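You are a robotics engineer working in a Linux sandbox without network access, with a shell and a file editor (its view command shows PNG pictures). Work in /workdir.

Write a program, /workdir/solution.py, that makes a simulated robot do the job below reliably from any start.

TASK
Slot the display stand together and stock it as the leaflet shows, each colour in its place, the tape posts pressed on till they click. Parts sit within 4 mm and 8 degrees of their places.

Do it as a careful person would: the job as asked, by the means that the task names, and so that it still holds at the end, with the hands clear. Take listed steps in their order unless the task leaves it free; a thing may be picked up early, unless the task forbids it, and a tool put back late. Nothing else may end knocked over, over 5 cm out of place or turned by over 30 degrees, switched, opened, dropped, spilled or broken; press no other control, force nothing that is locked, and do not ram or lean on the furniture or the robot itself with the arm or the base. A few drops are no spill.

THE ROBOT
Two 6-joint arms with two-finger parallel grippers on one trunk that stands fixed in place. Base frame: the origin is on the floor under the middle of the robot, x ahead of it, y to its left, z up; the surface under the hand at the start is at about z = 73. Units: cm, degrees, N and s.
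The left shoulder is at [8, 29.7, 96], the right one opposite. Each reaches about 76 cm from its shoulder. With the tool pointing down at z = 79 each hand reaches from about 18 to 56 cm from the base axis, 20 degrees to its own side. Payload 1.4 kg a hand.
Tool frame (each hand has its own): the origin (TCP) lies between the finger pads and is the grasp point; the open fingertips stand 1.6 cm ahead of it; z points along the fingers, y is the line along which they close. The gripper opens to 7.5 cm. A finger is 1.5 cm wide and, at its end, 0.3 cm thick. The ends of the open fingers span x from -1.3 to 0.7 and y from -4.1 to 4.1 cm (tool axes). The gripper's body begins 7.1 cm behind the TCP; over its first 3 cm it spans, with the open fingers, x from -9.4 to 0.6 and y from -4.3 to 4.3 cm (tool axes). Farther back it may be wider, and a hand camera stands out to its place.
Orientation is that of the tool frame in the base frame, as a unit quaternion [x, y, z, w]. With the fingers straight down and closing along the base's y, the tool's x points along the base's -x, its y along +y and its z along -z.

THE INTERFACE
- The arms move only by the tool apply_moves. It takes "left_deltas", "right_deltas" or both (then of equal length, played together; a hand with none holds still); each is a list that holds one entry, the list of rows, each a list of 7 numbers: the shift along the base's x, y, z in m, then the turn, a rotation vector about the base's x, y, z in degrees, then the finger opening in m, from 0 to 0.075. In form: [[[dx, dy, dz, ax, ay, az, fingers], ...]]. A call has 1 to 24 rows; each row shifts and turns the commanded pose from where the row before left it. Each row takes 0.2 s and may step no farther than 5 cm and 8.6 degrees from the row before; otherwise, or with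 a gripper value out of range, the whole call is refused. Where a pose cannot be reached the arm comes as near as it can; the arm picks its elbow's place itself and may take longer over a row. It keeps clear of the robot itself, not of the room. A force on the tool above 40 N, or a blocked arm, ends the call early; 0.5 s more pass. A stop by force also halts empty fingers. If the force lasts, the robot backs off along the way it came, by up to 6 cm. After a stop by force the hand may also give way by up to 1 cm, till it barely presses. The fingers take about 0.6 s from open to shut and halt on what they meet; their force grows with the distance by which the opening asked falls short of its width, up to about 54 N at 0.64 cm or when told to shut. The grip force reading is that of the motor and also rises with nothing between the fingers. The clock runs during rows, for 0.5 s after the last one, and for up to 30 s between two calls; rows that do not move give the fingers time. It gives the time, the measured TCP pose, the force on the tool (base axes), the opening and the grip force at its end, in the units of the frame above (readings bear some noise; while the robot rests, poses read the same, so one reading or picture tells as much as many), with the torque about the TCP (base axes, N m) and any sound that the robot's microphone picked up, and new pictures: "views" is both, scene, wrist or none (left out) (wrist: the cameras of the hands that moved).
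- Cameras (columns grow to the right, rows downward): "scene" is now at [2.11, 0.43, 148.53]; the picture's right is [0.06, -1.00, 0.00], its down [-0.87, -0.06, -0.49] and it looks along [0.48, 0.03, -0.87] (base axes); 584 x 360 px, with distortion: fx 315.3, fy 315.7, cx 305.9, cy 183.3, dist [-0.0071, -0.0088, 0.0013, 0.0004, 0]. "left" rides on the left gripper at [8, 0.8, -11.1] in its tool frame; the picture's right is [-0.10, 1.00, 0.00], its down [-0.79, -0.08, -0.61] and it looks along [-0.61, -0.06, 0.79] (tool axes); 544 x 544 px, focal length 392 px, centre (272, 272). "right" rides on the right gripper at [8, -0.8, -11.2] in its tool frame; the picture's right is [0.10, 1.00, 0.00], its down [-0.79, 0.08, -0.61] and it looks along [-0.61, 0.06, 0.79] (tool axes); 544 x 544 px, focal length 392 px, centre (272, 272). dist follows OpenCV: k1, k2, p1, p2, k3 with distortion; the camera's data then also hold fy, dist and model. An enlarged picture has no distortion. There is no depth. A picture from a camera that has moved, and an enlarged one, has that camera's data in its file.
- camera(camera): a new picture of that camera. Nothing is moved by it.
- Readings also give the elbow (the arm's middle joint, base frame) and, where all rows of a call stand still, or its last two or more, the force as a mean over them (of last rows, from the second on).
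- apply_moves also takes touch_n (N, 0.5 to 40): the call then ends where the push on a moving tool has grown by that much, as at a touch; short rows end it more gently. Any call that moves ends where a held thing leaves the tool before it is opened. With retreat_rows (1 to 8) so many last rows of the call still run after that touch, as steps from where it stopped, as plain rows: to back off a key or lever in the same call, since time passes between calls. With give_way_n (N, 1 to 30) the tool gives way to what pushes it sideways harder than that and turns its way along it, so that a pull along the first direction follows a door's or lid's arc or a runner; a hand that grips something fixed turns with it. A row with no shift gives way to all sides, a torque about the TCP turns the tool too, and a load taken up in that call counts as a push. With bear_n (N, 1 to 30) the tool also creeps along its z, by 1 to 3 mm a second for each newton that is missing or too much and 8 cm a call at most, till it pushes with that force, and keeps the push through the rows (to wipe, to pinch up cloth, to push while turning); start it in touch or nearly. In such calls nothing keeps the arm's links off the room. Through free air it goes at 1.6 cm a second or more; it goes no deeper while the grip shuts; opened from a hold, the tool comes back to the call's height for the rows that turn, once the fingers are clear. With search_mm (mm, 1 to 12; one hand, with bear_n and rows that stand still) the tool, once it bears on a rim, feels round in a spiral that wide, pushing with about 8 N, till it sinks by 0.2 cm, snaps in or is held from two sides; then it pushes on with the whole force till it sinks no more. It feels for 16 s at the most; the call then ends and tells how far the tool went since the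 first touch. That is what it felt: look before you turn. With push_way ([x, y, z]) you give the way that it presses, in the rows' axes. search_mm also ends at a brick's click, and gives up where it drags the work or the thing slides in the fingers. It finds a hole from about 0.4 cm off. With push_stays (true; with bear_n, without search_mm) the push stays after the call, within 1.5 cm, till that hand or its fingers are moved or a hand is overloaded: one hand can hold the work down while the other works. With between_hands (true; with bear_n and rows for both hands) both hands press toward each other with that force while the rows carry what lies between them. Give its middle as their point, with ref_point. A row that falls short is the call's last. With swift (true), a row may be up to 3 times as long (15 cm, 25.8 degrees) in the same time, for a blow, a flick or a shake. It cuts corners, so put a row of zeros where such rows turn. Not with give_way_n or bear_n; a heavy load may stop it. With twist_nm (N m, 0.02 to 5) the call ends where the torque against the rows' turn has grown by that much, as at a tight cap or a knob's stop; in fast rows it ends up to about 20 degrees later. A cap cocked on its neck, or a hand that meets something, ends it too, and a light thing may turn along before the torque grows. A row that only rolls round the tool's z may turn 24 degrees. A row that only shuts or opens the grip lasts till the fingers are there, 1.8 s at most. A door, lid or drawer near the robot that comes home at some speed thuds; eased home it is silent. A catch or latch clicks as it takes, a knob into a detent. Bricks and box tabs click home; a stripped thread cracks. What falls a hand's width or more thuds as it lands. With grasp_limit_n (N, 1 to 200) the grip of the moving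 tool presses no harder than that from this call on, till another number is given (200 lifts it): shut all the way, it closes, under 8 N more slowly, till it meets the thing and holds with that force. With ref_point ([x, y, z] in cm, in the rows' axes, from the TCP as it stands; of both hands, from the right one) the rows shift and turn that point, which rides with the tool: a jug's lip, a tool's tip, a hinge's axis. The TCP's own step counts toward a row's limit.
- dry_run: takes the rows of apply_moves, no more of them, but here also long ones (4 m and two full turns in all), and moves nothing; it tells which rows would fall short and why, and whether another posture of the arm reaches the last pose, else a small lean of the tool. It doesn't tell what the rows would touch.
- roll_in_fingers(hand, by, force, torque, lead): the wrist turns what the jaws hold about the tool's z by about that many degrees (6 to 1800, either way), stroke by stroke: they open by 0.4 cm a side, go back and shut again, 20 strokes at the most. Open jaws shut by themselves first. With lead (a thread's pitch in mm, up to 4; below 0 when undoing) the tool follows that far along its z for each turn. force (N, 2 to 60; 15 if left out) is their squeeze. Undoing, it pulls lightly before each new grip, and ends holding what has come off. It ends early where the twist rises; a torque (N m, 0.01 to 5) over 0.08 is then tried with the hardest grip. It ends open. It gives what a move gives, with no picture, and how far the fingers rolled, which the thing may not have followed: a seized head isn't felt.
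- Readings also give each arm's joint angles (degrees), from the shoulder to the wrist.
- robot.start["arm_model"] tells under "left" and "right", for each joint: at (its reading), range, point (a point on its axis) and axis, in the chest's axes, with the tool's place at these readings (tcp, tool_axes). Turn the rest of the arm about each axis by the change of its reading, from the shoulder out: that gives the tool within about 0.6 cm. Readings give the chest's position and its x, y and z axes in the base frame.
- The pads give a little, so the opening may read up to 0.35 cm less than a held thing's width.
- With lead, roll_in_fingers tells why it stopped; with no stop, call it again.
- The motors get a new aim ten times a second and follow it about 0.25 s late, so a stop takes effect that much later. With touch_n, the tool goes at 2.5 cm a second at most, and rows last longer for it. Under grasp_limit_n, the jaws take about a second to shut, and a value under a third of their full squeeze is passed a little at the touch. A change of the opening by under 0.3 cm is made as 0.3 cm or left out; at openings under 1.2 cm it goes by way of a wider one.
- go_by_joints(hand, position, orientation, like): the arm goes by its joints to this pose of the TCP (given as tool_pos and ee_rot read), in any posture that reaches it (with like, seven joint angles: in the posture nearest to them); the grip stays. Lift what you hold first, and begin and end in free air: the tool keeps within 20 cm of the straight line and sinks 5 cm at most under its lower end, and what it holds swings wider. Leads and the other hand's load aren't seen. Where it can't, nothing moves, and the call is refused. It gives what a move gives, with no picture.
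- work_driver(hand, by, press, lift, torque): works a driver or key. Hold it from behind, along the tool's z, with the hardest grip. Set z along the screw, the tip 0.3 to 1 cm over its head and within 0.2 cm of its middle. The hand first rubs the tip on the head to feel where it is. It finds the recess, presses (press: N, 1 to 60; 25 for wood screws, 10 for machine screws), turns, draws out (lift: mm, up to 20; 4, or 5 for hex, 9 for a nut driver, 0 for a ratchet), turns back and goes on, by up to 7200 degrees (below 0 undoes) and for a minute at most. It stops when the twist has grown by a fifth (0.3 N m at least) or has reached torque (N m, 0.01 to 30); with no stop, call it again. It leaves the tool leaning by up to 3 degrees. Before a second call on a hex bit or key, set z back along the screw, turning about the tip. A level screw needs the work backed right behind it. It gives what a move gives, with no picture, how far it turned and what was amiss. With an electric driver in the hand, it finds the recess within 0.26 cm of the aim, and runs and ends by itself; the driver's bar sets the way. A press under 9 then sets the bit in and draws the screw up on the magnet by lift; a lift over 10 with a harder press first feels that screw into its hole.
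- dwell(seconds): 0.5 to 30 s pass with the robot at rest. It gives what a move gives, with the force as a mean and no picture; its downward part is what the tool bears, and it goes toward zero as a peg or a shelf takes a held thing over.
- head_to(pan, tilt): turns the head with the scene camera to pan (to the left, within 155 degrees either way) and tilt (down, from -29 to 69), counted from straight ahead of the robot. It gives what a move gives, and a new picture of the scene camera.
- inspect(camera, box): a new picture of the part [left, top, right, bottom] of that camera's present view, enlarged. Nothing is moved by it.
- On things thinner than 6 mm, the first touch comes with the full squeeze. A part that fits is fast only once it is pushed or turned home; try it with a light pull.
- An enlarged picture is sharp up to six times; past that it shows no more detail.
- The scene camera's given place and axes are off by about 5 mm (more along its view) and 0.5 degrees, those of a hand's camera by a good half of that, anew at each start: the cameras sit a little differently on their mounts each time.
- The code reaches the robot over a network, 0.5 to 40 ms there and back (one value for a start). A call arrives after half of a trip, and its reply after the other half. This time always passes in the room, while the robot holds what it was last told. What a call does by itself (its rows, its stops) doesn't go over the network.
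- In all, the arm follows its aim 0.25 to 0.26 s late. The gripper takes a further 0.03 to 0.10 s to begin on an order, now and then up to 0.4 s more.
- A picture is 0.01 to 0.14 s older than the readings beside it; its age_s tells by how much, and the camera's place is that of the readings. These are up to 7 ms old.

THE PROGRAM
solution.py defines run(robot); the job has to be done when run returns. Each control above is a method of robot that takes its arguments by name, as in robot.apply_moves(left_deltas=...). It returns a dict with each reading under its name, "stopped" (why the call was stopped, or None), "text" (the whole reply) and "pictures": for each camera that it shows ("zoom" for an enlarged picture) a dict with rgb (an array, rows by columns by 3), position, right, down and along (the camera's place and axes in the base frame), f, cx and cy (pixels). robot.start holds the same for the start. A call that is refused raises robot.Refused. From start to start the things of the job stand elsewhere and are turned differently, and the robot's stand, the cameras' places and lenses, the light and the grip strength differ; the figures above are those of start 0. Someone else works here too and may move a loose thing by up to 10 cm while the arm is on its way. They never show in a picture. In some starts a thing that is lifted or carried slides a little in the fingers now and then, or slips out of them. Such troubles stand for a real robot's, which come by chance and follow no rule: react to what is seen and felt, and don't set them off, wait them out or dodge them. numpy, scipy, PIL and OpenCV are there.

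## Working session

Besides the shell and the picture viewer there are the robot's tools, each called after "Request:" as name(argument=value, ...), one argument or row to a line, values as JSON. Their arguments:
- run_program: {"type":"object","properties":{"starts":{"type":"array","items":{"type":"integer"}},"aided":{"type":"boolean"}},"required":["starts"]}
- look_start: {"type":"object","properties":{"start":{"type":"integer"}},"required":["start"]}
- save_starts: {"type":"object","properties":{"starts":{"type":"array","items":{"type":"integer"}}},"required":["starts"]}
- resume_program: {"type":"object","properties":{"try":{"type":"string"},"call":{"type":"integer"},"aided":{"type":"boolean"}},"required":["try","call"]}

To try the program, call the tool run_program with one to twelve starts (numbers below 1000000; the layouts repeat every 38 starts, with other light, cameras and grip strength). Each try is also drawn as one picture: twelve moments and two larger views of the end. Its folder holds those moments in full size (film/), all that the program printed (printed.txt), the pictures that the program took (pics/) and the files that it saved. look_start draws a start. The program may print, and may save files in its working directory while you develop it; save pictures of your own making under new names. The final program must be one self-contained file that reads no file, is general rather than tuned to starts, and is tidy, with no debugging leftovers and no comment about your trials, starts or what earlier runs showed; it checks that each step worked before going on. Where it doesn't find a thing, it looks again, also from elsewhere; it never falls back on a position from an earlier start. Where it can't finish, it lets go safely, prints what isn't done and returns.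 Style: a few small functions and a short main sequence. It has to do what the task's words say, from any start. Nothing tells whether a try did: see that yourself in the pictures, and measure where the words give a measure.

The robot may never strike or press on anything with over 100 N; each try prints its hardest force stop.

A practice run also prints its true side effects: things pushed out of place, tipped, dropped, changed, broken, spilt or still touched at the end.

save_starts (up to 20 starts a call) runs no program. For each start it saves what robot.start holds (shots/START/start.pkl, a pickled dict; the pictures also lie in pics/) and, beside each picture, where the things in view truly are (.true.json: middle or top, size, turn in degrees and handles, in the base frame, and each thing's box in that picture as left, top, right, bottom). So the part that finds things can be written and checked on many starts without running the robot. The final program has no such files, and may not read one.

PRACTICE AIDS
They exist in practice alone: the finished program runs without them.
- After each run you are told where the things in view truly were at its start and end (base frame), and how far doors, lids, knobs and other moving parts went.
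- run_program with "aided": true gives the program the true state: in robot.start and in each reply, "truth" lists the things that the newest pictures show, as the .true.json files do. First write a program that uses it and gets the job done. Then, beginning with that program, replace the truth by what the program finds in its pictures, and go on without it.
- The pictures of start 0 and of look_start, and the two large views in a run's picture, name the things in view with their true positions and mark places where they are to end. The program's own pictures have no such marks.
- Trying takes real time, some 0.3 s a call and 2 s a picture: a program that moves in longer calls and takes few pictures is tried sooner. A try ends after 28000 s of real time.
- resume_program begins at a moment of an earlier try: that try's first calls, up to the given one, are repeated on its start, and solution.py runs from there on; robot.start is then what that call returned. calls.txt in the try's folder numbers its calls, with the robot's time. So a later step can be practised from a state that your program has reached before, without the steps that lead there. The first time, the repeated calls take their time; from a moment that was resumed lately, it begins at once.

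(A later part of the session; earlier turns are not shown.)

```bash
cd /workdir; cat src/h_bench.py src/i_plan.py src/j_pick.py
```

```text
# ---------------------------------------------------------------- the bench: what stands where

class Bench:
    """All places are kept in the frame of the scene camera, which is levelled on the base and then stays still."""

    def __init__(self, robot):
        self.robot, self.kit = robot, make_kit()
        self.base, self.header = self.kit[0], self.kit[-1]
        self.rack = Part("rack", block_shape((105, 120, 112), 9, 7.5, 0, 3), 180)
        self.left, self.right = self.arms = Arm(robot, 1), Arm(robot, -1)
        for arm in self.arms:
            arm.jump(arm.home())
        picture = robot.head_to(pan=0, tilt=56)["pictures"]["scene"]
        self.gain = mat_gain(from_above([View(picture)], TABLE))
        self.eye, self.size = View(picture, self.gain), np.array(picture["rgb"].shape[1::-1])
        self.clutter, self.mat = [], None

    def parts(self, *kinds):
        return [part for part in self.kit if part.kind in kinds]

    def placed(self):
        """All that stands somewhere."""
        return [part for part in self.kit + [self.rack] if part.T is not None and not self.holder(part)]

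    def bodies(self, without=()):
        return [part.body() for part in self.placed() if part not in without]

    def room(self, without=()):
        return Room(self.bodies(without), self.clutter)

    def other(self, arm):
        return self.right if arm is self.left else self.left

    def holder(self, part):
        return next((arm for arm in self.arms if arm.held is part), None)

    def room_for(self, arm, without=()):
        """The room with the other arm in it."""
        other = self.other(arm)
        return Room(self.bodies(without) + other.load(), self.clutter, arm_balls(other.side, other.q, other.width) + [0, 0, 0, 1.5])

    def photograph(self, points, zoom):
        """Enlarged pictures of the scene camera that show all these points."""
        pixels, size, views = self.eye.pixels(np.array(points, float)).clip(0, self.size), self.size // zoom, []
        low = np.minimum(pixels.min(0), pixels.mean(0) - size / 2).clip(0, self.size - size)
        high = np.maximum(pixels.max(0), low + size)
        count = np.ceil((high - low - 8) / (size - 8) - 1e-6).astype(int)
        for left in np.linspace(low[0], high[0] - size[0], count[0]):
            for top in np.linspace(low[1], high[1] - size[1], count[1]):
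                box = [int(left), int(top), int(left + size[0]), int(top + size[1])]
                views.append(View(self.robot.inspect(camera="scene", box=box)["pictures"]["zoom"], self.gain))
                views[-1].T = self.eye.T
        return views

    def whole_table(self):
        return self.photograph([(x, y, z) for x, z in ((18, 73), (84, 73), (84, 94)) for y in (-58, 48)], 3)

    def level(self, views):
        seen = locate(views, [self.base.body()], self.base.T[:3, 3], doubt(0.7, 0.7))[0].motion() @ self.base.T
        self.base.T = level_pose(seen, TABLE)
        self.eye.T = self.base.T @ inv(seen) @ self.eye.T
        for view in views:
            view.T = self.eye.T

    def survey(self):
        """Finds the whole kit as it lies at the start."""
        views = self.whole_table()
        for part in self.kit + [self.rack]:
            part.T = None
        self.base.T = find(views, self.base, [], bare_mat(views)[1])
        if self.base.T is None:
            return False
        self.base.seated = True
        self.level(views)
        bare, self.mat = bare_mat(views)
        for part in self.parts("shelf") + [self.header] + self.parts("stamp", "jar", "roll", "post")[::-1]:
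            part.T = find(views, part, self.placed(), self.mat)
            if part is self.header and part.T is not None:
                self.find_rack(views)
        if any(part.T is None for part in self.kit):
            return False
        for post, T in zip(self.parts("post"), sorted((post.T for post in self.parts("post")), key=lambda T: -T[1, 3])):
            post.T = T
        self.map_clutter(bare)
        return True

    def find_rack(self, views):
        self.rack.T = self.header.T @ pose((0.4, 5, -0.6))
        for side, y in zip(self.parts("side"), (5, 10)):
            side.T = self.header.T @ pose((0, y, 0))
        for side in self.parts("side"):
            play, match = locate(views, [side.body()], side.T[:3, 3], doubt([0.5, 0.3, 0], [1, 0, 0.5]), self.bodies([side]))
            side.T = play.motion() @ side.T if match > 0.45 else None

    def map_clutter(self, bare):
        """Maps what covers the mat without belonging to the kit: low things, and the leaflet at the back."""
        strange = cv2.erode(self.mat, np.ones((5, 5))) * (1 - bare)
        for part in self.placed():
            shade = [self.eye.on_level(pixel, TABLE)[:2] for pixel in
                     self.eye.pixels(apply(part.T, corners(part.low - 0.4, part.high + 0.4)))]
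            cv2.fillConvexPoly(strange, cv2.convexHull(((shade - GRID[0, 0]) / CELL)[:, ::-1].astype(np.int32)), 0)
        strange = cv2.morphologyEx(strange, cv2.MORPH_OPEN, np.ones((5, 5)))
        behind = (GRID[..., 0] > self.base.T[0, 3] + 10).astype(np.uint8)
        self.clutter = [(CELL * cv2.distanceTransform(1 - cells, cv2.DIST_L2, 5), top)
                        for cells, top in ((strange, TABLE + 6), (strange * behind, TABLE + 32))]

    def travel(self, arm, T, without=()):
        """Takes the hand through free air to T."""
        if not arm.synced:
            arm.jump(chain(arm.side, arm.q)[0])
        arm.local = np.eye(4)
        way, shortfall = route(arm, arm.joints(T), self.room_for(arm, without))
        if shortfall > 2.5:
            raise Trouble("no free way")
        for corner in way:
            arm.follow(leg(arm.side, arm.q, corner, 2.5), learn=corner is way[-1])

    def park(self, arm):
        if np.linalg.norm(arm.hand()[:3, 3] - arm.home()[:3, 3]) > 6:
            self.travel(arm, arm.home())

    def calibrate(self, arm):
        """Lets the hand camera see its fingertips, and then the table from several places."""
        for azimuth, lean in ((20, 62), (0, 70), (-20, 66), (40, 50)):
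            self.travel(arm, pose([36, (30 + azimuth / 4) * arm.side, 103], pointing(azimuth * arm.side, lean)))
            if arm.find_fingertips():
                break
        seen, middle = 0, self.base.T[:3, 3]
        for azimuth, back, lean in ((20, 20, 12), (45, 24, 20), (-5, 22, 18), (30, 28, 25), (10, 14, 10)):
            spot = middle * [1, 1, 0] + [0, 6 * arm.side, 94] - rot(Z, -azimuth * arm.side) @ X * back
            T = pose(spot, pointing(-azimuth * arm.side, lean))
            if seen < 3 and joints_for(arm.side, T)[1] > 5 and self.room().clearance(arm.side, arm.joints(T), 7.5) > 3:
                self.travel(arm, T)
                if not seen:
                    arm.gain = 1.0
                    arm.gain = mat_gain(arm.view().rgb)
                seen += arm.sight([arm.view()], self.bodies())
        self.park(arm)
        return seen > 0
# ---------------------------------------------------------------- choosing grasps and places

GRIPS = {"base": [(-4.8, 10.92, 0.75), (-4.8, -10.92, 0.75)], "side": [(2.9, 0, 4.6)], "shelf": [(0, 0, 0.05)],
         "header": [(0, 0, 3.6), (-3, 0, 3.6), (-6, 0, 3.6)], "post": [(0, 0, 0.6)], "roll": [(0, 0, 0.25)],
         "jar": [(0, 0, 1.6)], "stamp": [(0, 0, 0.95)]}
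SMALL = ("post", "roll", "jar", "stamp")


def grasp_at(low_tip, lean):
    """The tool's pose with the fingers' ends at this point, their lower corner at its height."""
    R = pointing(0, lean)
    return pose(low_tip + 0.7 * np.sin(np.radians(lean)) * Z - R @ FINGER_END, R)


def turns(part):
    return [pose(R=rot(Z, angle)) for angle in range(0, 360, part.period or 15)]


def ease(arm, T, rise, width, room):
    """1 for a tool pose that is well in reach and clear of the room, below 0 for one that can't be had."""
    q, spare = joints_for(arm.side, T)
    spare = min(spare, joints_for(arm.side, shifted(T, rise * Z))[1]) - 3
    if spare < 0:
        return spare / 25
    return min(1, spare / 25, room.clearance(arm.side, q, width) / 0.9) + spare / 500


class Plan:
    """The best way for one of the arms to take a part from start and to put it at goal."""

    def __init__(self, arms, part, start, goal, room_start, room_goal):
        self.worth, rise = -np.inf, 5 if part.kind == "header" else 3.5
        for arm, tip, lean in itertools.product(arms, GRIPS[part.kind], range(10, 70, 5)):
            grasp, ends = grasp_at(tip, lean), []
            for T, spare, room in ((goal, 0.7, room_goal), (start, 1.5, room_start)):
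                if not ends or ends[0][0] > self.worth:
                    ends.append(max(((ease(arm, T @ turn @ grasp, rise, part.width + spare, room), index)
                                     for index, turn in enumerate(turns(part)))))
            cost = lean / (120 if part.kind == "post" else 250) + abs(tip[0]) / 80
            worth = min(ends)[0] + (0.1 * max(ends)[0] - min(cost, 0.7 * min(ends)[0]) - cost / 20) * (min(ends)[0] > 0)
            if len(ends) == 2 and worth > self.worth:
                self.worth, self.arm, self.grasp = worth, arm, grasp
                self.turn_goal, self.turn_start = (turns(part)[index] for _, index in ends)

    def balls(self, T):
        """The arm as it takes the part at T."""
        return arm_balls(self.arm.side, joints_for(self.arm.side, T @ self.turn_start @ self.grasp)[0], 4)


def plan_ahead(bench, part, start, site):
    """The plan for the part once its turn has come, with the base at site."""
    number = bench.kit.index(part)
    bodies = [(other.shape, site @ other.seat) for other in bench.kit[:number]]
    bodies += [other.body() for other in bench.kit[number + 1:] + [bench.rack]
               if part.kind in SMALL or other.kind not in SMALL]
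    room = Room(bodies, bench.clutter)
    return Plan(bench.arms, part, start, site @ part.seat, room, room)


def base_track(start, end, corner):
    """Poses of the base on its way, straight or first toward the robot and then sideways."""
    stops = [start] + [shifted(start, X * (end[0, 3] - start[0, 3]))] * corner + [end]
    return [twist(gap(A, B) * share, A[:3, 3]) @ A for A, B in zip(stops, stops[1:])
            for share in np.linspace(0, 1, int(np.linalg.norm(gap(A, B))) + 2)[1:]]


def site_worth(bench, site, least=-np.inf):
    """How well the arms can fit the big parts with the base at site; the count stops once it is under least."""
    worth = 0.4
    for part in (bench.header, bench.kit[5], bench.kit[1], bench.kit[2]):
        if worth > least:
            worth = min(worth, plan_ahead(bench, part, part.T, site).worth)
    return worth


def choose_track(bench):
    """Where to draw the base so that the arms can fit all the big parts, with little to clear away."""
    start, rim = bench.base.T, bench.base.shape.rows[:, 0] * [1, 1, 0] + 0.5 * Z
    room, small = bench.room([bench.base] + bench.parts(*SMALL)), np.array([part.T[:3, 3] for part in bench.parts(*SMALL)])
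    wanted = min(1.8, room.distances(apply(start, rim)).min() - 0.3)
    edge = GRID[..., 0][bench.mat[:, len(GRID[0]) // 2] > 0].min()
    options = [(0.0, [start])]
    for x, y, yaw, corner in itertools.product(np.arange(36, 50, 1.5), range(-12, 13, 2), (-5, 0, 5, 10), (0, 1)):
        track = base_track(start, pose((x, y, TABLE), rot(Z, yaw)), corner)
        overhang = edge - apply(track[-1], rim)[:, 0].min()
        if overhang < 3.5 and room.distances(np.concatenate([apply(T, rim[::3]) for T in track[::-2]])).min() > wanted:
            crossed = np.any([(abs(apply(inv(T), small)[:, :2]) < [13.3, 15.3]).all(1) for T in track[::-2]], 0).sum()
            options.append((0.08 + 0.02 * crossed + 0.05 * max(overhang, 0) + abs(yaw) / 300 + 0.01 * corner, track))
    best, chosen = -np.inf, None
    for cost, track in sorted(options, key=lambda option: option[0]):
        worth = site_worth(bench, track[-1], best + cost) - cost
        if worth > best:
            best, chosen = worth, track
    return chosen


def lane(bench, track):
    """The room that the base and the arms take up on the table before the small parts have their turn."""
    balls = [plan_ahead(bench, part, part.T, track[-1]).balls(part.T) for part in bench.parts("side", "shelf") if not part.seated]
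    if len(track) > 1:
        balls += map(plan_ahead(bench, bench.base, track[0], track[-1]).balls, track[::-2])
    return Room([(bench.base.shape, T) for T in track[::-2]], [], np.concatenate(balls) if balls else ())


def elbow_room(part, spots, room):
    """The gap that the part would have round it at each of the spots."""
    return np.minimum(room.distances(spots + 0.5 * Z), room.distances(spots + part.high[2] * Z)) - part.high[0]


def plan_aside(bench, part, site, lane):
    """A plan that brings a small part to a free spot from which it can be fitted later, and that spot."""
    room = bench.room([part])
    inside = (CELL * cv2.distanceTransform(bench.mat, cv2.DIST_L2, 5) > part.high[0] + 1.3) & (abs(GRID[..., 1]) < 48)
    spots = np.insert(GRID[::2, ::2][inside[::2, ::2]], 2, TABLE, axis=1)
    free = np.minimum(elbow_room(part, spots, room), elbow_room(part, spots, lane) - 0.5)
    away = spots - site[:3, 3]
    cost = 30 * (2.4 - free).clip(0) - abs(away[:, 1]) + 3 * (away[:, 0] - 2).clip(0)
    cost = np.where(free > 1.5, cost + 0.7 * np.linalg.norm(spots - part.T[:3, 3], axis=1), np.inf)
    best = -0.1, None, None
    for _ in range(40):
        if best[0] > 0.2 or cost.min() == np.inf:
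            break
        spot = pose(spots[cost.argmin()], site[:3, :3])
        cost[np.linalg.norm(spots - spot[:3, 3], axis=1) < 3] = np.inf
        worth = plan_ahead(bench, part, spot, site).worth
        if worth > best[0]:
            plan = Plan(bench.arms, part, part.T, spot, room, room)
            best = max(best, (min(worth, plan.worth), plan, spot), key=lambda option: option[0])
    if best[1] is None:
        raise Trouble(f"no free spot for the {part.name}")
    return best[1:]


def next_to_clear(bench, site, lane):
    """A small part that lies in the lane, or where it couldn't be taken later; the one that is easiest to get at."""
    found = [part for part in bench.parts(*SMALL) if elbow_room(part, part.T[None, :3, 3], lane)[0] < 1.6
             or not part.cleared and plan_ahead(bench, part, part.T, site).worth < 0.1]
    return max(found, key=lambda part: elbow_room(part, part.T[None, :3, 3], bench.room([part]))[0], default=None)
# ---------------------------------------------------------------- taking and letting go

def outline(part, T):
    return apply(T, corners(part.low, part.high))


def drawn_back(part, T):
    """From a grasp at T, the pose in which the fingers are clear of the part."""
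    if part.kind == "side":
        return shifted(T @ pose((0, 0, -8)), 1.5 * Z)
    return shifted(T, (part.high[2] - GRIPS[part.kind][0][2] + 1.6) * Z)


def look_at(bench, arm, part):
    """Makes sure, with the hand camera, that a loose part is where it is thought to be."""
    views = [arm.view()]
    slack = 1 if arm.sight(views, bench.bodies()) else 2.5
    sigma = doubt(np.array([0.3, 0.3, 0.06]) * slack, [0, 0, (3 if part.kind in SMALL else 1) * bool(part.period)])
    play, match = locate(views, [part.body()], part.middle(), sigma, bench.bodies([part]))
    if match < 0.45:
        raise Trouble(f"the {part.name} isn't where it was")
    part.T = play.motion() @ part.T


def pick(bench, part, plan):
    arm, width = plan.arm, part.width
    bench.park(bench.other(arm))
    arm.opening = width + 1.5
    bench.travel(arm, drawn_back(part, part.T @ plan.turn_start @ plan.grasp))
    look_at(bench, arm, part)
    grasp = part.T @ plan.turn_start @ plan.grasp
    arm.reach(drawn_back(part, grasp), 0.2)
    arm.reach(grasp, 0.15)
    arm.grip(0)
    if abs(arm.width - width + 0.1) > 0.35:
        raise Trouble(f"missed the {part.name}")
    arm.held, arm.hold = part, inv(arm.hand()) @ part.T @ plan.turn_start @ inv(plan.turn_goal)
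    arm.go(shifted(arm.hand(), 5 * Z), 0.5)


def let_go(bench, arm):
    part = arm.held
    part.T = arm.hand() @ arm.hold
    arm.push(arm.hand(), rows=3)
    arm.held = None
    arm.grip(part.width + (0.8 if part.kind in SMALL else 1.5))
    arm.go(drawn_back(part, arm.hand()), 0.5, learn=False)


def set_down(bench, arm, spot):
    part, T, foot = arm.held, spot @ inv(arm.hold), spot[:3, 3]
    bench.travel(arm, shifted(T, 4.5 * Z))
    arm.sight([arm.view()], bench.bodies())
    arm.reach(shifted(T, 1.0 * Z), 0.3)
    arm.push(shifted(T, -0.2 * Z), [(foot, -1.5 * Z)])
    let_go(bench, arm)
    part.T = level_pose(part.T, spot[2, 3])


def set_aside(bench, part, site, lane):
    plan, spot = plan_aside(bench, part, site, lane)
    pick(bench, part, plan)
    set_down(bench, plan.arm, spot)
    part.cleared = True


def pinch_base(bench, plan):
    """Sets one finger into a slot and pinches the strip beside it."""
    arm, base, outward = plan.arm, bench.base, np.sign(plan.grasp[1, 3]) * Y
    for attempt in range(5):
        arm.opening = 3.2
        bench.travel(arm, shifted(base.T @ plan.grasp, 3.5 * Z))
        look_at(bench, arm, base)
        T = base.T @ shifted(plan.grasp, outward * (arm.width / 2 - 1.22 + 0.04 * attempt * RNG.normal()))
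        rim, tip = shifted(T, 1.05 * Z), FINGER_END - outward * arm.width / 2
        arm.poise(rim, tip, base.T[:3, :2] / [0.2, 0.04])
        arm.dip(rim, tip, 0.9)
        arm.push(T, [(apply(T, tip), -1.5 * Z)])
        arm.grip(0)
        if abs(arm.width - base.width + 0.1) < 0.3:
            return
        arm.go(shifted(arm.hand(), 2.5 * Z), 0.5, learn=False)
    raise Trouble("can't get hold of the base")


def draw_base(bench, track):
    base, plan = bench.base, plan_ahead(bench, bench.base, track[0], track[-1])
    arm = plan.arm
    pinch_base(bench, plan)
    hold = inv(arm.hand()) @ base.T
    try:
        for first in range(0, len(track), 6):
            arm.follow(np.array([arm.joints(T @ inv(hold)) for T in track[first:first + 6]]), learn=False)
        arm.reach(track[-1] @ inv(hold), 0.4)
        arm.push(arm.hand())
    finally:
        base.T = level_pose(arm.hand() @ hold, TABLE)
        arm.grip(base.width + 0.4)
        arm.go(shifted(arm.hand(), 3.5 * Z), 0.5, learn=False)
```

```bash
cd /workdir; cat src/k_fit_in.py src/l_check.py src/m_main.py; cat hooks.py sol_chain.py lg.sh st.py build.py
```

```text
# ---------------------------------------------------------------- fitting a part in its place

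def watching_pose(bench, watcher, target, facing):
    """Where the free hand's camera sees the target well, as nearly as may be along the azimuth facing."""
    room, options = bench.room_for(watcher), []
    for azimuth, slope, distance in itertools.product(range(-90, 91, 10), (42, 52, 62), (23, 27, 31, 36)):
        R = pointing(azimuth, slope - 17)
        eye = target - distance * pointing(azimuth, slope)[:, 2]
        cost = abs(azimuth - facing) / 25 + abs(slope - 52) / 20 + distance / 8
        options.append((cost, pose(eye - R @ watcher.mount[:3, 3], R)))
    for cost, T in sorted(options, key=lambda option: option[0]):
        q, spare = joints_for(watcher.side, T)
        if spare > 6 and room.clearance(watcher.side, q, 7.5) > 3.5:
            return T
    raise Trouble("no place to watch from")


def mates(bench, part):
    """The points at which a part joins the stand, each with the part that takes it."""
    right, left, white, pink, yellow = bench.kit[1:6]
    if part.kind == "side":
        return [(-6.8 * X, bench.base), (6.8 * X, bench.base)]
    if part.kind in ("shelf", "header"):
        return [(apply(inv(part.seat), side.seat[:3, 3]) * X, side) for side in (right, left)]
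    if part.kind == "roll":
        return [(0 * X, bench.parts("post")[bench.parts("roll").index(part)])]
    return [(0 * X, {"post": yellow, "jar": pink, "stamp": white}[part.kind])]


def stand_in_play(bench, scale=1):
    """The stand's parts as bodies for a fit, each with the plays that its joints leave it."""
    bodies, axes = {}, np.kron(np.eye(2), bench.base.T[:3, :3])
    for part in bench.parts("base", "side", "shelf", "post"):
        if part.seated:
            T, plays = bench.base.T @ part.seat, []
            if part.kind == "side":
                plays = [Play(apply(T, 0.6 * Z), axes @ doubt([0.06, 0.03, 0.07 * scale], [2, 0.5 * scale, 0.15]), part.T @ inv(T))]
            if part.kind == "shelf":
                sigma = doubt([0.05 + 0.008 * scale * part.seat[2, 3], 0.04 * part.seat[2, 3], 0.07 * scale], [0.3, 0.5 * scale, 0.3])
                plays = [Play(T[:3, 3], axes @ sigma, part.T @ inv(T))]
            if part.kind == "post":
                plays = bodies[bench.kit[5]][2]
            bodies[part] = (part.shape, T, plays)
    return bodies


# for each kind: the heights over its seat at which it meets the stand, the tilt that lets its first point lead, how far
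# behind its seat it is best set down, and how closely the first point has to be aimed along and across the base
JOINTS = {"side": ((1.26,), 2.5, 0, (0.1, 0.02)), "shelf": ((1.0,), 1.2, -0.12, (0.07, 0.02)),
          "header": ((3.8, 2.0), 0.8, 0.3, (0.1, 0.03)), "post": ((1.0,), 0, 0, (0.03, 0.03)),
          "roll": ((2.8,), 0, 0, (0.03, 0.03)), "jar": ((0.6,), 0, 0, (0.04, 0.04)), "stamp": ((0.6,), 0, 0, (0.035, 0.035))}


class Joining:
    """Works the held part into its seat, by what the two hand cameras show."""

    def __init__(self, bench, arm):
        self.bench, self.arm, self.part = bench, arm, arm.held
        self.points, self.hosts = zip(*mates(bench, self.part)[::-arm.side if self.part.kind != "side" else 1])
        self.rims, self.tilt, self.behind, self.within = JOINTS[self.part.kind]
        self.axes = bench.base.T[:3, :3]

    def targets(self):
        return np.array([apply(host.T @ inv(host.seat) @ self.part.seat, p) for p, host in zip(self.points, self.hosts)])

    def places(self):
        return apply(self.arm.hand() @ self.arm.hold, self.points)

    def hand_for(self, over):
        """The hand's pose with the first point that far over the rim; a shelf keeps off the steps behind it."""
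        T, targets = self.bench.base.T @ self.part.seat, self.targets()
        T = shifted(T, targets[0] - apply(T, self.points[0]))
        shift = self.axes @ [self.behind - 0.35 * over * (self.part.kind == "shelf"), 0, self.rims[0] + over]
        return twist(np.r_[shift, self.tilt * unit(np.cross(targets[-1] - targets[0], Z))], targets[0]) @ T @ inv(self.arm.hold)

    def gauge(self):
        """Measures how far each point is from its seat."""
        arm, part, cameras, views = self.arm, self.part, (self.bench.other(self.arm), self.arm), []
        for camera in cameras:
            views.append(camera.view(self.targets() + corners([-4] * 3, [4] * 3) if part.kind in SMALL else None))
            arm.mask(views[-1])
        read = [camera.hand() @ inv(camera.local) for camera in cameras]
        for scale in (1, 3):
            stand = stand_in_play(self.bench, scale)
            hands = [Play(T[:3, 3], camera.doubt(0.2 * scale), camera.hand() @ inv(T)) for camera, T in zip(cameras, read)]
            sigma = doubt(np.array([0.15, 0.05, 0.15]) * scale, np.array([0.5, 1.5, 0.5]) * scale)
            hold = Play(read[1][:3, 3], np.kron(np.eye(2), read[1][:3, :3]) @ sigma)
            joints = [plays[0] for host, (_, _, plays) in stand.items() if host.kind in ("side", "shelf")]
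            fit = Fit([(view, T @ camera.mount, [hand]) for view, T, camera, hand in zip(views, read, cameras, hands)],
                      [(part.shape, read[1] @ arm.hold, [hold, hands[1]])] + list(stand.values()),
                      [hands[0], *joints, hands[1], hold], [other.body() for other in self.bench.placed() if other not in stand])
            if min(fit.match(0) + 0.1, fit.match(*range(1, len(stand) + 1))) > 0.6:
                break
        else:
            raise Trouble(f"can't see the {part.name} over the stand")
        for camera, T, hand in zip(cameras, read, hands):
            camera.local = inv(T) @ hand.motion() @ T
        for host, (_, T, plays) in stand.items():
            host.T = moved(T, plays)
        arm.hold = inv(read[1]) @ hold.motion() @ read[1] @ arm.hold
        return self.places() - self.targets()

    def aim(self, offset, tries=16):
        """Poises the first point just over the rim of its seat, shifted by offset."""
        self.arm.poise(shifted(self.hand_for(0), offset), apply(self.arm.hold, self.points[0]), self.axes[:, :2] / self.within, tries)

    def dip(self):
        """Dips past one rim after the other, as long as nothing holds the part up."""
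        for rim in self.rims:
            self.arm.dip(self.hand_for(rim - self.rims[0]), apply(self.arm.hold, self.points[0]), 0.5 + 0.3 * (rim > self.rims[-1]))
            if (self.places() - self.targets())[:, 2].max() > rim - 0.25:
                break

    def bear_down(self, errors, sideways):
        """Presses on the points that are still high, and sways them with that force, more toward their seats than away."""
        places, heights = self.places(), errors[:, 2]
        rims = np.array([max([rim for rim in self.rims if rim < height + 0.15], default=0) for height in heights])
        free = (rims > 0) & (heights > rims + 0.12)
        levels = np.where(rims > 0, np.where(free, rims - 0.4, heights), heights - (1.3 * heights).clip(0, 1.3))
        goals = self.targets() if rims.any() else apply(self.bench.base.T @ self.part.seat, self.points)
        goals = goals + np.outer(levels.clip(levels.max() - 0.8), Z) + np.outer(free, self.behind * self.axes[:, 0])
        turn = np.degrees(np.cross(unit(places[-1] - places[0]), unit(goals[-1] - goals[0])))
        led = [rims.argmax()] if rims.any() else slice(None)
        T = twist(np.r_[(goals - places)[led].mean(0), turn], places[led].mean(0)) @ self.arm.hand()
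        high = heights > heights.max() - 0.25
        toward = (errors[high].mean(0) * [-5, -5, 0]).clip(-0.5, 0.5)
        ways = [self.axes @ [0.8 * np.sin(a * 2 / 3), np.sin(a), 0] + toward for a in np.radians(np.arange(0, 1080, 45))]
        sway = [[(point, way * sideways / high.sum()) for point in places[high]] for way in ways if sideways]
        press = 1.0 if not sideways and (free.all() or self.part.kind == "header") else 2.5
        self.arm.push(T, [(point, -press * Z / high.sum()) for point in places[high]], sway=sway)

    def press_till_click(self):
        for _ in range(3):
            with contextlib.suppress(Trouble):
                for force in range(7, 35, 3):
                    if not self.arm.clicked:
                        self.arm.push(self.arm.hand(), [(self.places()[0], -force * Z)])
        return self.arm.clicked

    def work_in(self):
        """Bears down for as long as the part sinks, and sways it where it sticks."""
        errors, sideways = self.gauge(), 0.0
        while sideways < 2.7 and np.linalg.norm(errors[:, :2], axis=1).min() < 0.45 + 2 * abs(self.behind):
            self.bear_down(errors, sideways)
            before, errors = errors, self.gauge()
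            if self.part.kind == "post" and errors[0, 2] < self.rims[0] - 0.2:
                return self.press_till_click()
            if errors[:, 2].max() < (0.3 if sideways else 0.18) and abs(errors[:, :2]).max() < 0.3:
                return True
            sideways = 0.0 if errors[:, 2].sum() < before[:, 2].sum() - 0.25 else max(1.4, sideways + 0.6)
        return False


def fit_in(bench, arm):
    part, joining, watcher = arm.held, Joining(bench, arm), bench.other(arm)
    bench.travel(arm, joining.hand_for(2))
    facing = -70 * watcher.side if part.kind == "side" else -(60 if part.kind in SMALL else 15) * watcher.side
    bench.travel(watcher, watching_pose(bench, watcher, joining.targets().mean(0) + joining.rims[0] * Z, facing))
    joining.gauge()
    arm.clicked = False
    for attempt in range(6):
        offset = RNG.normal(size=3) * [1, 1, 0] * 0.02 * attempt
        arm.go(joining.hand_for(1), 0.4, learn=False)
        joining.aim(offset, 2)
        joining.gauge()
        joining.aim(offset)
        joining.dip()
        if joining.work_in():
            return
    raise Trouble(f"the {part.name} won't go in")
# ---------------------------------------------------------------- looking round between the steps

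def refit_stand(bench, views):
    """Follows the stand, which may have slid, with all that it carries."""
    stand = stand_in_play(bench)
    whole = Play(bench.base.T[:3, 3], resting_doubt(bench.base, 0.7, 3))
    joints = [plays[0] for part, (_, _, plays) in stand.items() if part.kind in ("side", "shelf")]
    fit = Fit([(view, view.T, []) for view in views], [(shape, T, plays + [whole]) for shape, T, plays in stand.values()],
              [whole, *joints], bench.bodies(stand))
    if fit.match() > 0.45:
        for part, (_, T, plays) in stand.items():
            part.T = moved(T, plays + [whole])
    for part in bench.parts("roll", "jar", "stamp", "header"):
        if part.seated:
            host = mates(bench, part)[0][1]
            part.T = host.T @ inv(host.seat) @ part.seat
    return fit.match() > 0.45


def refit_loose(bench, views, part):
    sigma = doubt([0.3, 0.3, 0], [1, 0, 1]) if part.kind in ("side", "header") else resting_doubt(part, 0.4, 4)
    play, match = locate(views, [part.body()], part.T[:3, 3], sigma, bench.bodies([part]))
    part.T = play.motion() @ part.T if match > 0.5 else None


def look_round(bench):
    """Parks the hands, looks whether everything is where it is thought to be, and finds again what isn't."""
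    for arm in bench.arms:
        bench.park(arm)
    views = bench.photograph(np.concatenate([outline(part, part.T) for part in bench.placed()]), 3)
    if not refit_stand(bench, views):
        raise Trouble("can't make out the stand")
    loose = [part for part in bench.kit if not part.seated and not bench.holder(part)]
    for part in loose:
        if part.T is not None:
            refit_loose(bench, views, part)
    lost = [part for part in loose if part.T is None]
    views = lost and bench.whole_table()
    for part in lost:
        part.T, part.cleared = find(views, part, bench.placed(), bench.mat), False
        if part.T is None:
            raise Trouble(f"can't find the {part.name}")
# ---------------------------------------------------------------- the job

def back_off(bench):
    """After trouble: notes what has slipped out, and lifts the hands clear of the work."""
    for arm in bench.arms:
        if arm.held and arm.width < 0.5 * arm.held.width:
            arm.held.T, arm.held = None, None
        with contextlib.suppress(Trouble):
            if not arm.held and arm.opening == 0:
                arm.grip(min(7.5, arm.width + 1))
            if bench.room().clearance(arm.side, arm.q, arm.width) < 4:
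                arm.go(shifted(arm.hand(), 4 * Z), 0.5, learn=False)


def persist(bench, step, *args, tries=5):
    """Does a step and looks round; after trouble it backs off, looks round and begins the step again."""
    for left in range(tries)[::-1]:
        try:
            step(bench, *args)
            break
        except Trouble:
            back_off(bench)
            if not left:
                raise
            look_round(bench)
    look_round(bench)


def make_room(bench):
    """Draws the base into reach, after clearing its way."""
    for _ in range(4):
        track = [bench.base.T] if site_worth(bench, bench.base.T) > 0.15 else choose_track(bench)
        free = lane(bench, track)
        for _ in range(20):
            if not (part := next_to_clear(bench, track[-1], free)):
                break
            persist(bench, set_aside, part, track[-1], free)
        if len(track) == 1:
            return
        persist(bench, draw_base, track, tries=1)


def mount(bench, part):
    if not bench.holder(part):
        seat = bench.base.T @ part.seat
        pick(bench, part, Plan(bench.arms, part, part.T, seat, bench.room([part]), bench.room([part])))
    arm = bench.holder(part)
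    fit_in(bench, arm)
    bench.park(bench.other(arm))
    let_go(bench, arm)
    part.seated = True


def get_ready(bench):
    if not any(bench.survey() for _ in range(3)):
        raise Trouble("can't find the whole kit")
    for arm in bench.arms:
        bench.calibrate(arm)
    look_round(bench)


def run(robot):
    bench = Bench(robot)
    get_ready(bench)
    make_room(bench)
    for part in bench.kit[1:]:
        persist(bench, mount, part)
# development hooks: log + overlay pictures (never part of the final program)
exec(compile(open('/workdir/dev.py').read(),'dev','exec'))
import os,traceback
os.makedirs('fit',exist_ok=True)
TEXT=open('text.txt','w');LOGF=open('log.txt','w');NFIT=[0];T0=time.time();CALLS=[0];SAVE=[True];LAST={}
def log(*a): print(f'[{CALLS[0]} {time.time()-T0:.0f}s]',*a,file=LOGF,flush=True)
class Spy:
    def __init__(s,r): s.r=r;s.start=r.start;s.Refused=r.Refused
    def __getattr__(s,n):
        def f(**k):
            CALLS[0]+=1;r=getattr(s.r,n)(**k);LAST['r']=r
            print(CALLS[0],n,{a:(np.array(b).round(4).tolist() if 'deltas' in a else b) for a,b in k.items()},'\n',r['text'],file=TEXT,flush=True)
            if r.get('truth'): LAST['truth']=r['truth']
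            if r.get('stopped'): log('STOP',n,r['stopped'])
            for l in r['text'].split('\n'):
                if any(w in l for w in('sound','heard','click','thud')): log('SOUND',l)
            return r
        return f
_Fit=Fit
class Fit(_Fit):
    def __init__(s,views,bodies,plays,others=()):
        t=time.time();_Fit.__init__(s,views,bodies,plays,others);who=sys._getframe(1).f_code.co_name
        if who=='locate': who=sys._getframe(2).f_code.co_name
        if who in('find','refit_loose'): return
        NFIT[0]+=1;LAST['fit']=NFIT[0],s
        log(f'  fit{NFIT[0]} {who} {time.time()-t:.1f}s m={s.match():.2f} m0={s.match(0):.2f} n={len(s.hits)}',*[p.doubt@p.state for p in plays])
        if SAVE[0] and views:
            ims=[draw(v,[(a,moved(T,p)) for a,T,p in bodies],others) for v,_,_ in views]
            if len(ims)>2: ims=sorted(ims,key=lambda i:-(i==(0,255,255)).all(2).sum())[:2]
            Image.fromarray(np.hstack(ims)).save(f'fit/{NFIT[0]:03d}.jpg',quality=88)
        if who=='gauge' and os.path.exists('/workdir/KEEP'):
            j=sys._getframe(1).f_locals['self']
            pickle.dump(([{k:(x.clip(0,255).astype(np.uint8) if k=='rgb' else x) for k,x in v.__dict__.items() if k!='smooth'} for v,_,_ in views],j.part.name,moved(*bodies[0][1:]),{p.name:p.T for p in j.bench.placed()}),open(f'fit/{NFIT[0]:03d}.pkl','wb'))
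def traced(owner,name,show=lambda *a,**k:''):
    f=getattr(owner,name) if not isinstance(owner,dict) else owner[name]
    def g(*a,**k):
        log('>',name,*[getattr(x,'name','') for x in a if hasattr(x,'name')])
        try: r=f(*a,**k)
        except Trouble as e: log('!',name,'Trouble',e);raise
        t=show(r,*a,**k)
        if t!='': log('<',name,t)
        return r
    if isinstance(owner,dict): owner[name]=g
    else: setattr(owner,name,g)
traced(Arm,'find_fingertips',lambda r,a:(r,a.mount[:3,3]))
_route=route
def route(arm,goal,room):
    t=time.time();w,s=_route(arm,goal,room);log('  route',arm.name,[chain(arm.side,q)[0][:3,3].round(0).tolist() for q in w],f'short {s:.1f} {time.time()-t:.1f}s');return w,s
def showg(r,j):
    P=j.arm.hand()@j.arm.hold;return f"#{LAST['fit'][0]} m{LAST['fit'][1].match():.2f} {r.round(2).tolist()} rot {gap(j.bench.base.T@j.part.seat,P)[3:]} "+' '.join(f"{h.name}{gap(j.bench.base.T@h.seat,h.T)[[2,3,4]].round(1)}" for h in set(j.hosts) if h.kind!='base')
def quiet(owner,name,show):
    f=getattr(owner,name)
    def g(*a,**k):
        n=CALLS[0];r=f(*a,**k);log('<',name,CALLS[0]-n,show(r,*a,**k));return r
    setattr(owner,name,g)
quiet(Joining,'gauge',showg)
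quiet(Joining,'aim',lambda r,j,*a:(j.places()-j.targets()).round(2).tolist())
quiet(Joining,'bear_down',lambda r,j,e,f:f'F={f:.1f} '+str((j.places()-j.targets()).round(2).tolist()))
for n in('fit_in','set_aside','draw_base','pinch_base','back_off','mount'): traced(globals(),n)
traced(globals(),'pick',lambda r,b,p,pl:f'{pl.arm.name} worth {pl.worth:.2f} lean {np.degrees(np.arccos(-pl.grasp[2,2])):.0f} width {pl.arm.width}')
traced(globals(),'choose_track',lambda r,b:f'{r[0][:2,3]}->{r[-1][:2,3]} {yaw_of(r[-1]):.0f}')
_look_round=look_round
def look_round(b):
    old={p:p.T for p in b.kit};t=time.time()
    try: _look_round(b)
    except Trouble as e: log('! look_round',e);raise
    ch=[f'{p.name} '+('found '+str(p.T[:3,3]) if old[p] is None else str(gap(old[p],p.T)[[0,1,5]].round(1))) for p in b.kit if p.T is not None and (p is b.base or not p.seated) and (old[p] is None or np.linalg.norm(gap(old[p],p.T)[:2])>.25)]
    ch+=[f'OFF {p.name} {g.round(1)}' for p in b.parts('side','shelf') if p.seated for g in [gap(b.base.T@p.seat,p.T)] if abs(g*[1,.7,1,.07,.2,.2]).max()>.2];log('look',f'{time.time()-t:.0f}s',*ch);checkpoint(b)
def checkpoint(b):
    st=dict(parts={p.name:(p.T,p.seated,p.cleared) for p in b.kit+[b.rack]},arms=[{k:(v.name if k=='held' and v else v) for k,v in a.__dict__.items() if k!='robot'} for a in b.arms],
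            bench={k:v for k,v in b.__dict__.items() if k not in('robot','kit','base','header','rack','left','right','arms','eye')},eye=b.eye.__dict__)
    pickle.dump(st,open(f'ck{CALLS[0]}.pkl','wb'))
def restore(robot,path):
    st=pickle.load(open(path,'rb'));b=Bench.__new__(Bench);b.robot=robot;b.kit=make_kit();b.base,b.header=b.kit[0],b.kit[-1]
    b.rack=Part("rack", block_shape((105, 120, 112), 9, 7.5, 0, 3), 180);b.__dict__.update(st['bench']);b.eye=View.__new__(View);b.eye.__dict__.update(st['eye'])
    for p in b.kit+[b.rack]: p.T,p.seated,p.cleared=(*st['parts'][p.name],False)[:3]
    b.arms=[]
    for d in st['arms']:
        a=Arm.__new__(Arm);a.__dict__.update(d);a.robot=robot;a.clicked=False;a.held={p.name:p for p in b.kit}.get(a.held);b.arms.append(a)
    b.left,b.right=b.arms;CALLS[0]=int(path.split('ck')[-1][:-4]);return b
exec(compile(open('/workdir/hooks.py').read(),'hooks','exec'))
def run(robot):
    if os.path.exists('/workdir/RESUME'): b=restore(Spy(robot),open('/workdir/RESUME').read().strip())
    else:
        b=Bench(Spy(robot));get_ready(b)
    if not b.kit[1].seated: make_room(b)
    if os.path.exists('/workdir/STOP'): return
    for part in b.kit[1:]:
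        if not part.seated: persist(b,mount,part)
#!/bin/bash
# usage: lg.sh rundir [from-pattern]
sed -n "/${2:-PLAN}/,\$p" $1/log.txt | grep -v -E '  fit[0-9]|route' | sed -E 's/^\[([0-9]+) [0-9]+s\]/\1/' | tr -s ' ' | cut -c1-${3:-170}
import sys,re,glob
# per-run digest: for each mount the calls, dips(aims/2), bear_downs; troubles
for d in sorted(glob.glob(f'/workdir/runs/{sys.argv[1]}_start*')):
    L=open(d+'/log.txt').read().split('\n');out=[];cur=None;na=0
    for l in L:
        m=re.match(r'\[(\d+) (\d+)s\] (.*)',l)
        if not m: continue
        c,t,x=int(m[1]),m[2],m[3]
        if x.startswith('> mount'):
            n=''.join(w[:2] for w in x.split()[2:]);cur=[n,c,0,0];out.append(cur)
        elif x.startswith('> set_aside'): na+=1
        elif x.startswith('> draw_base'): out.append(f'aside{na} draw@{c}')
        elif x.startswith('< aim') and cur: cur[2]+=.5
        elif x.startswith('< bear') and cur: cur[3]+=1
        elif x.startswith(('STOP','! mount','! set','! draw','! look','! rescue')) or 'thud' in x: out.append(f'\n   {c} '+re.sub(r'Trouble |; the commanded.*|apply_moves ','',x)[:110]+'\n  ')
        elif x.startswith('look') and ('OFF' in x or 'found' in x or re.search(r'\[ ?-?[1-9]',x)): out.append(f'\n   {c} '+re.sub(r'\s+',' ',x)[:200]+'\n  ')
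    print(d.split('_')[-1],f'{c} calls {t}s:',' '.join(o if isinstance(o,str) else (f'{o[0]}@{o[1]}:{o[2]:.0f}/{o[3]}' if o[2]>1 or o[3]>3 else o[0][:4]) for o in out).replace('\n   \n','\n'))
import glob
def source(): return '\n\n'.join(open(f).read() for f in sorted(glob.glob('/workdir/src/*.py')))
if __name__=='__main__': open('/workdir/solution.py','w').write(source())
```

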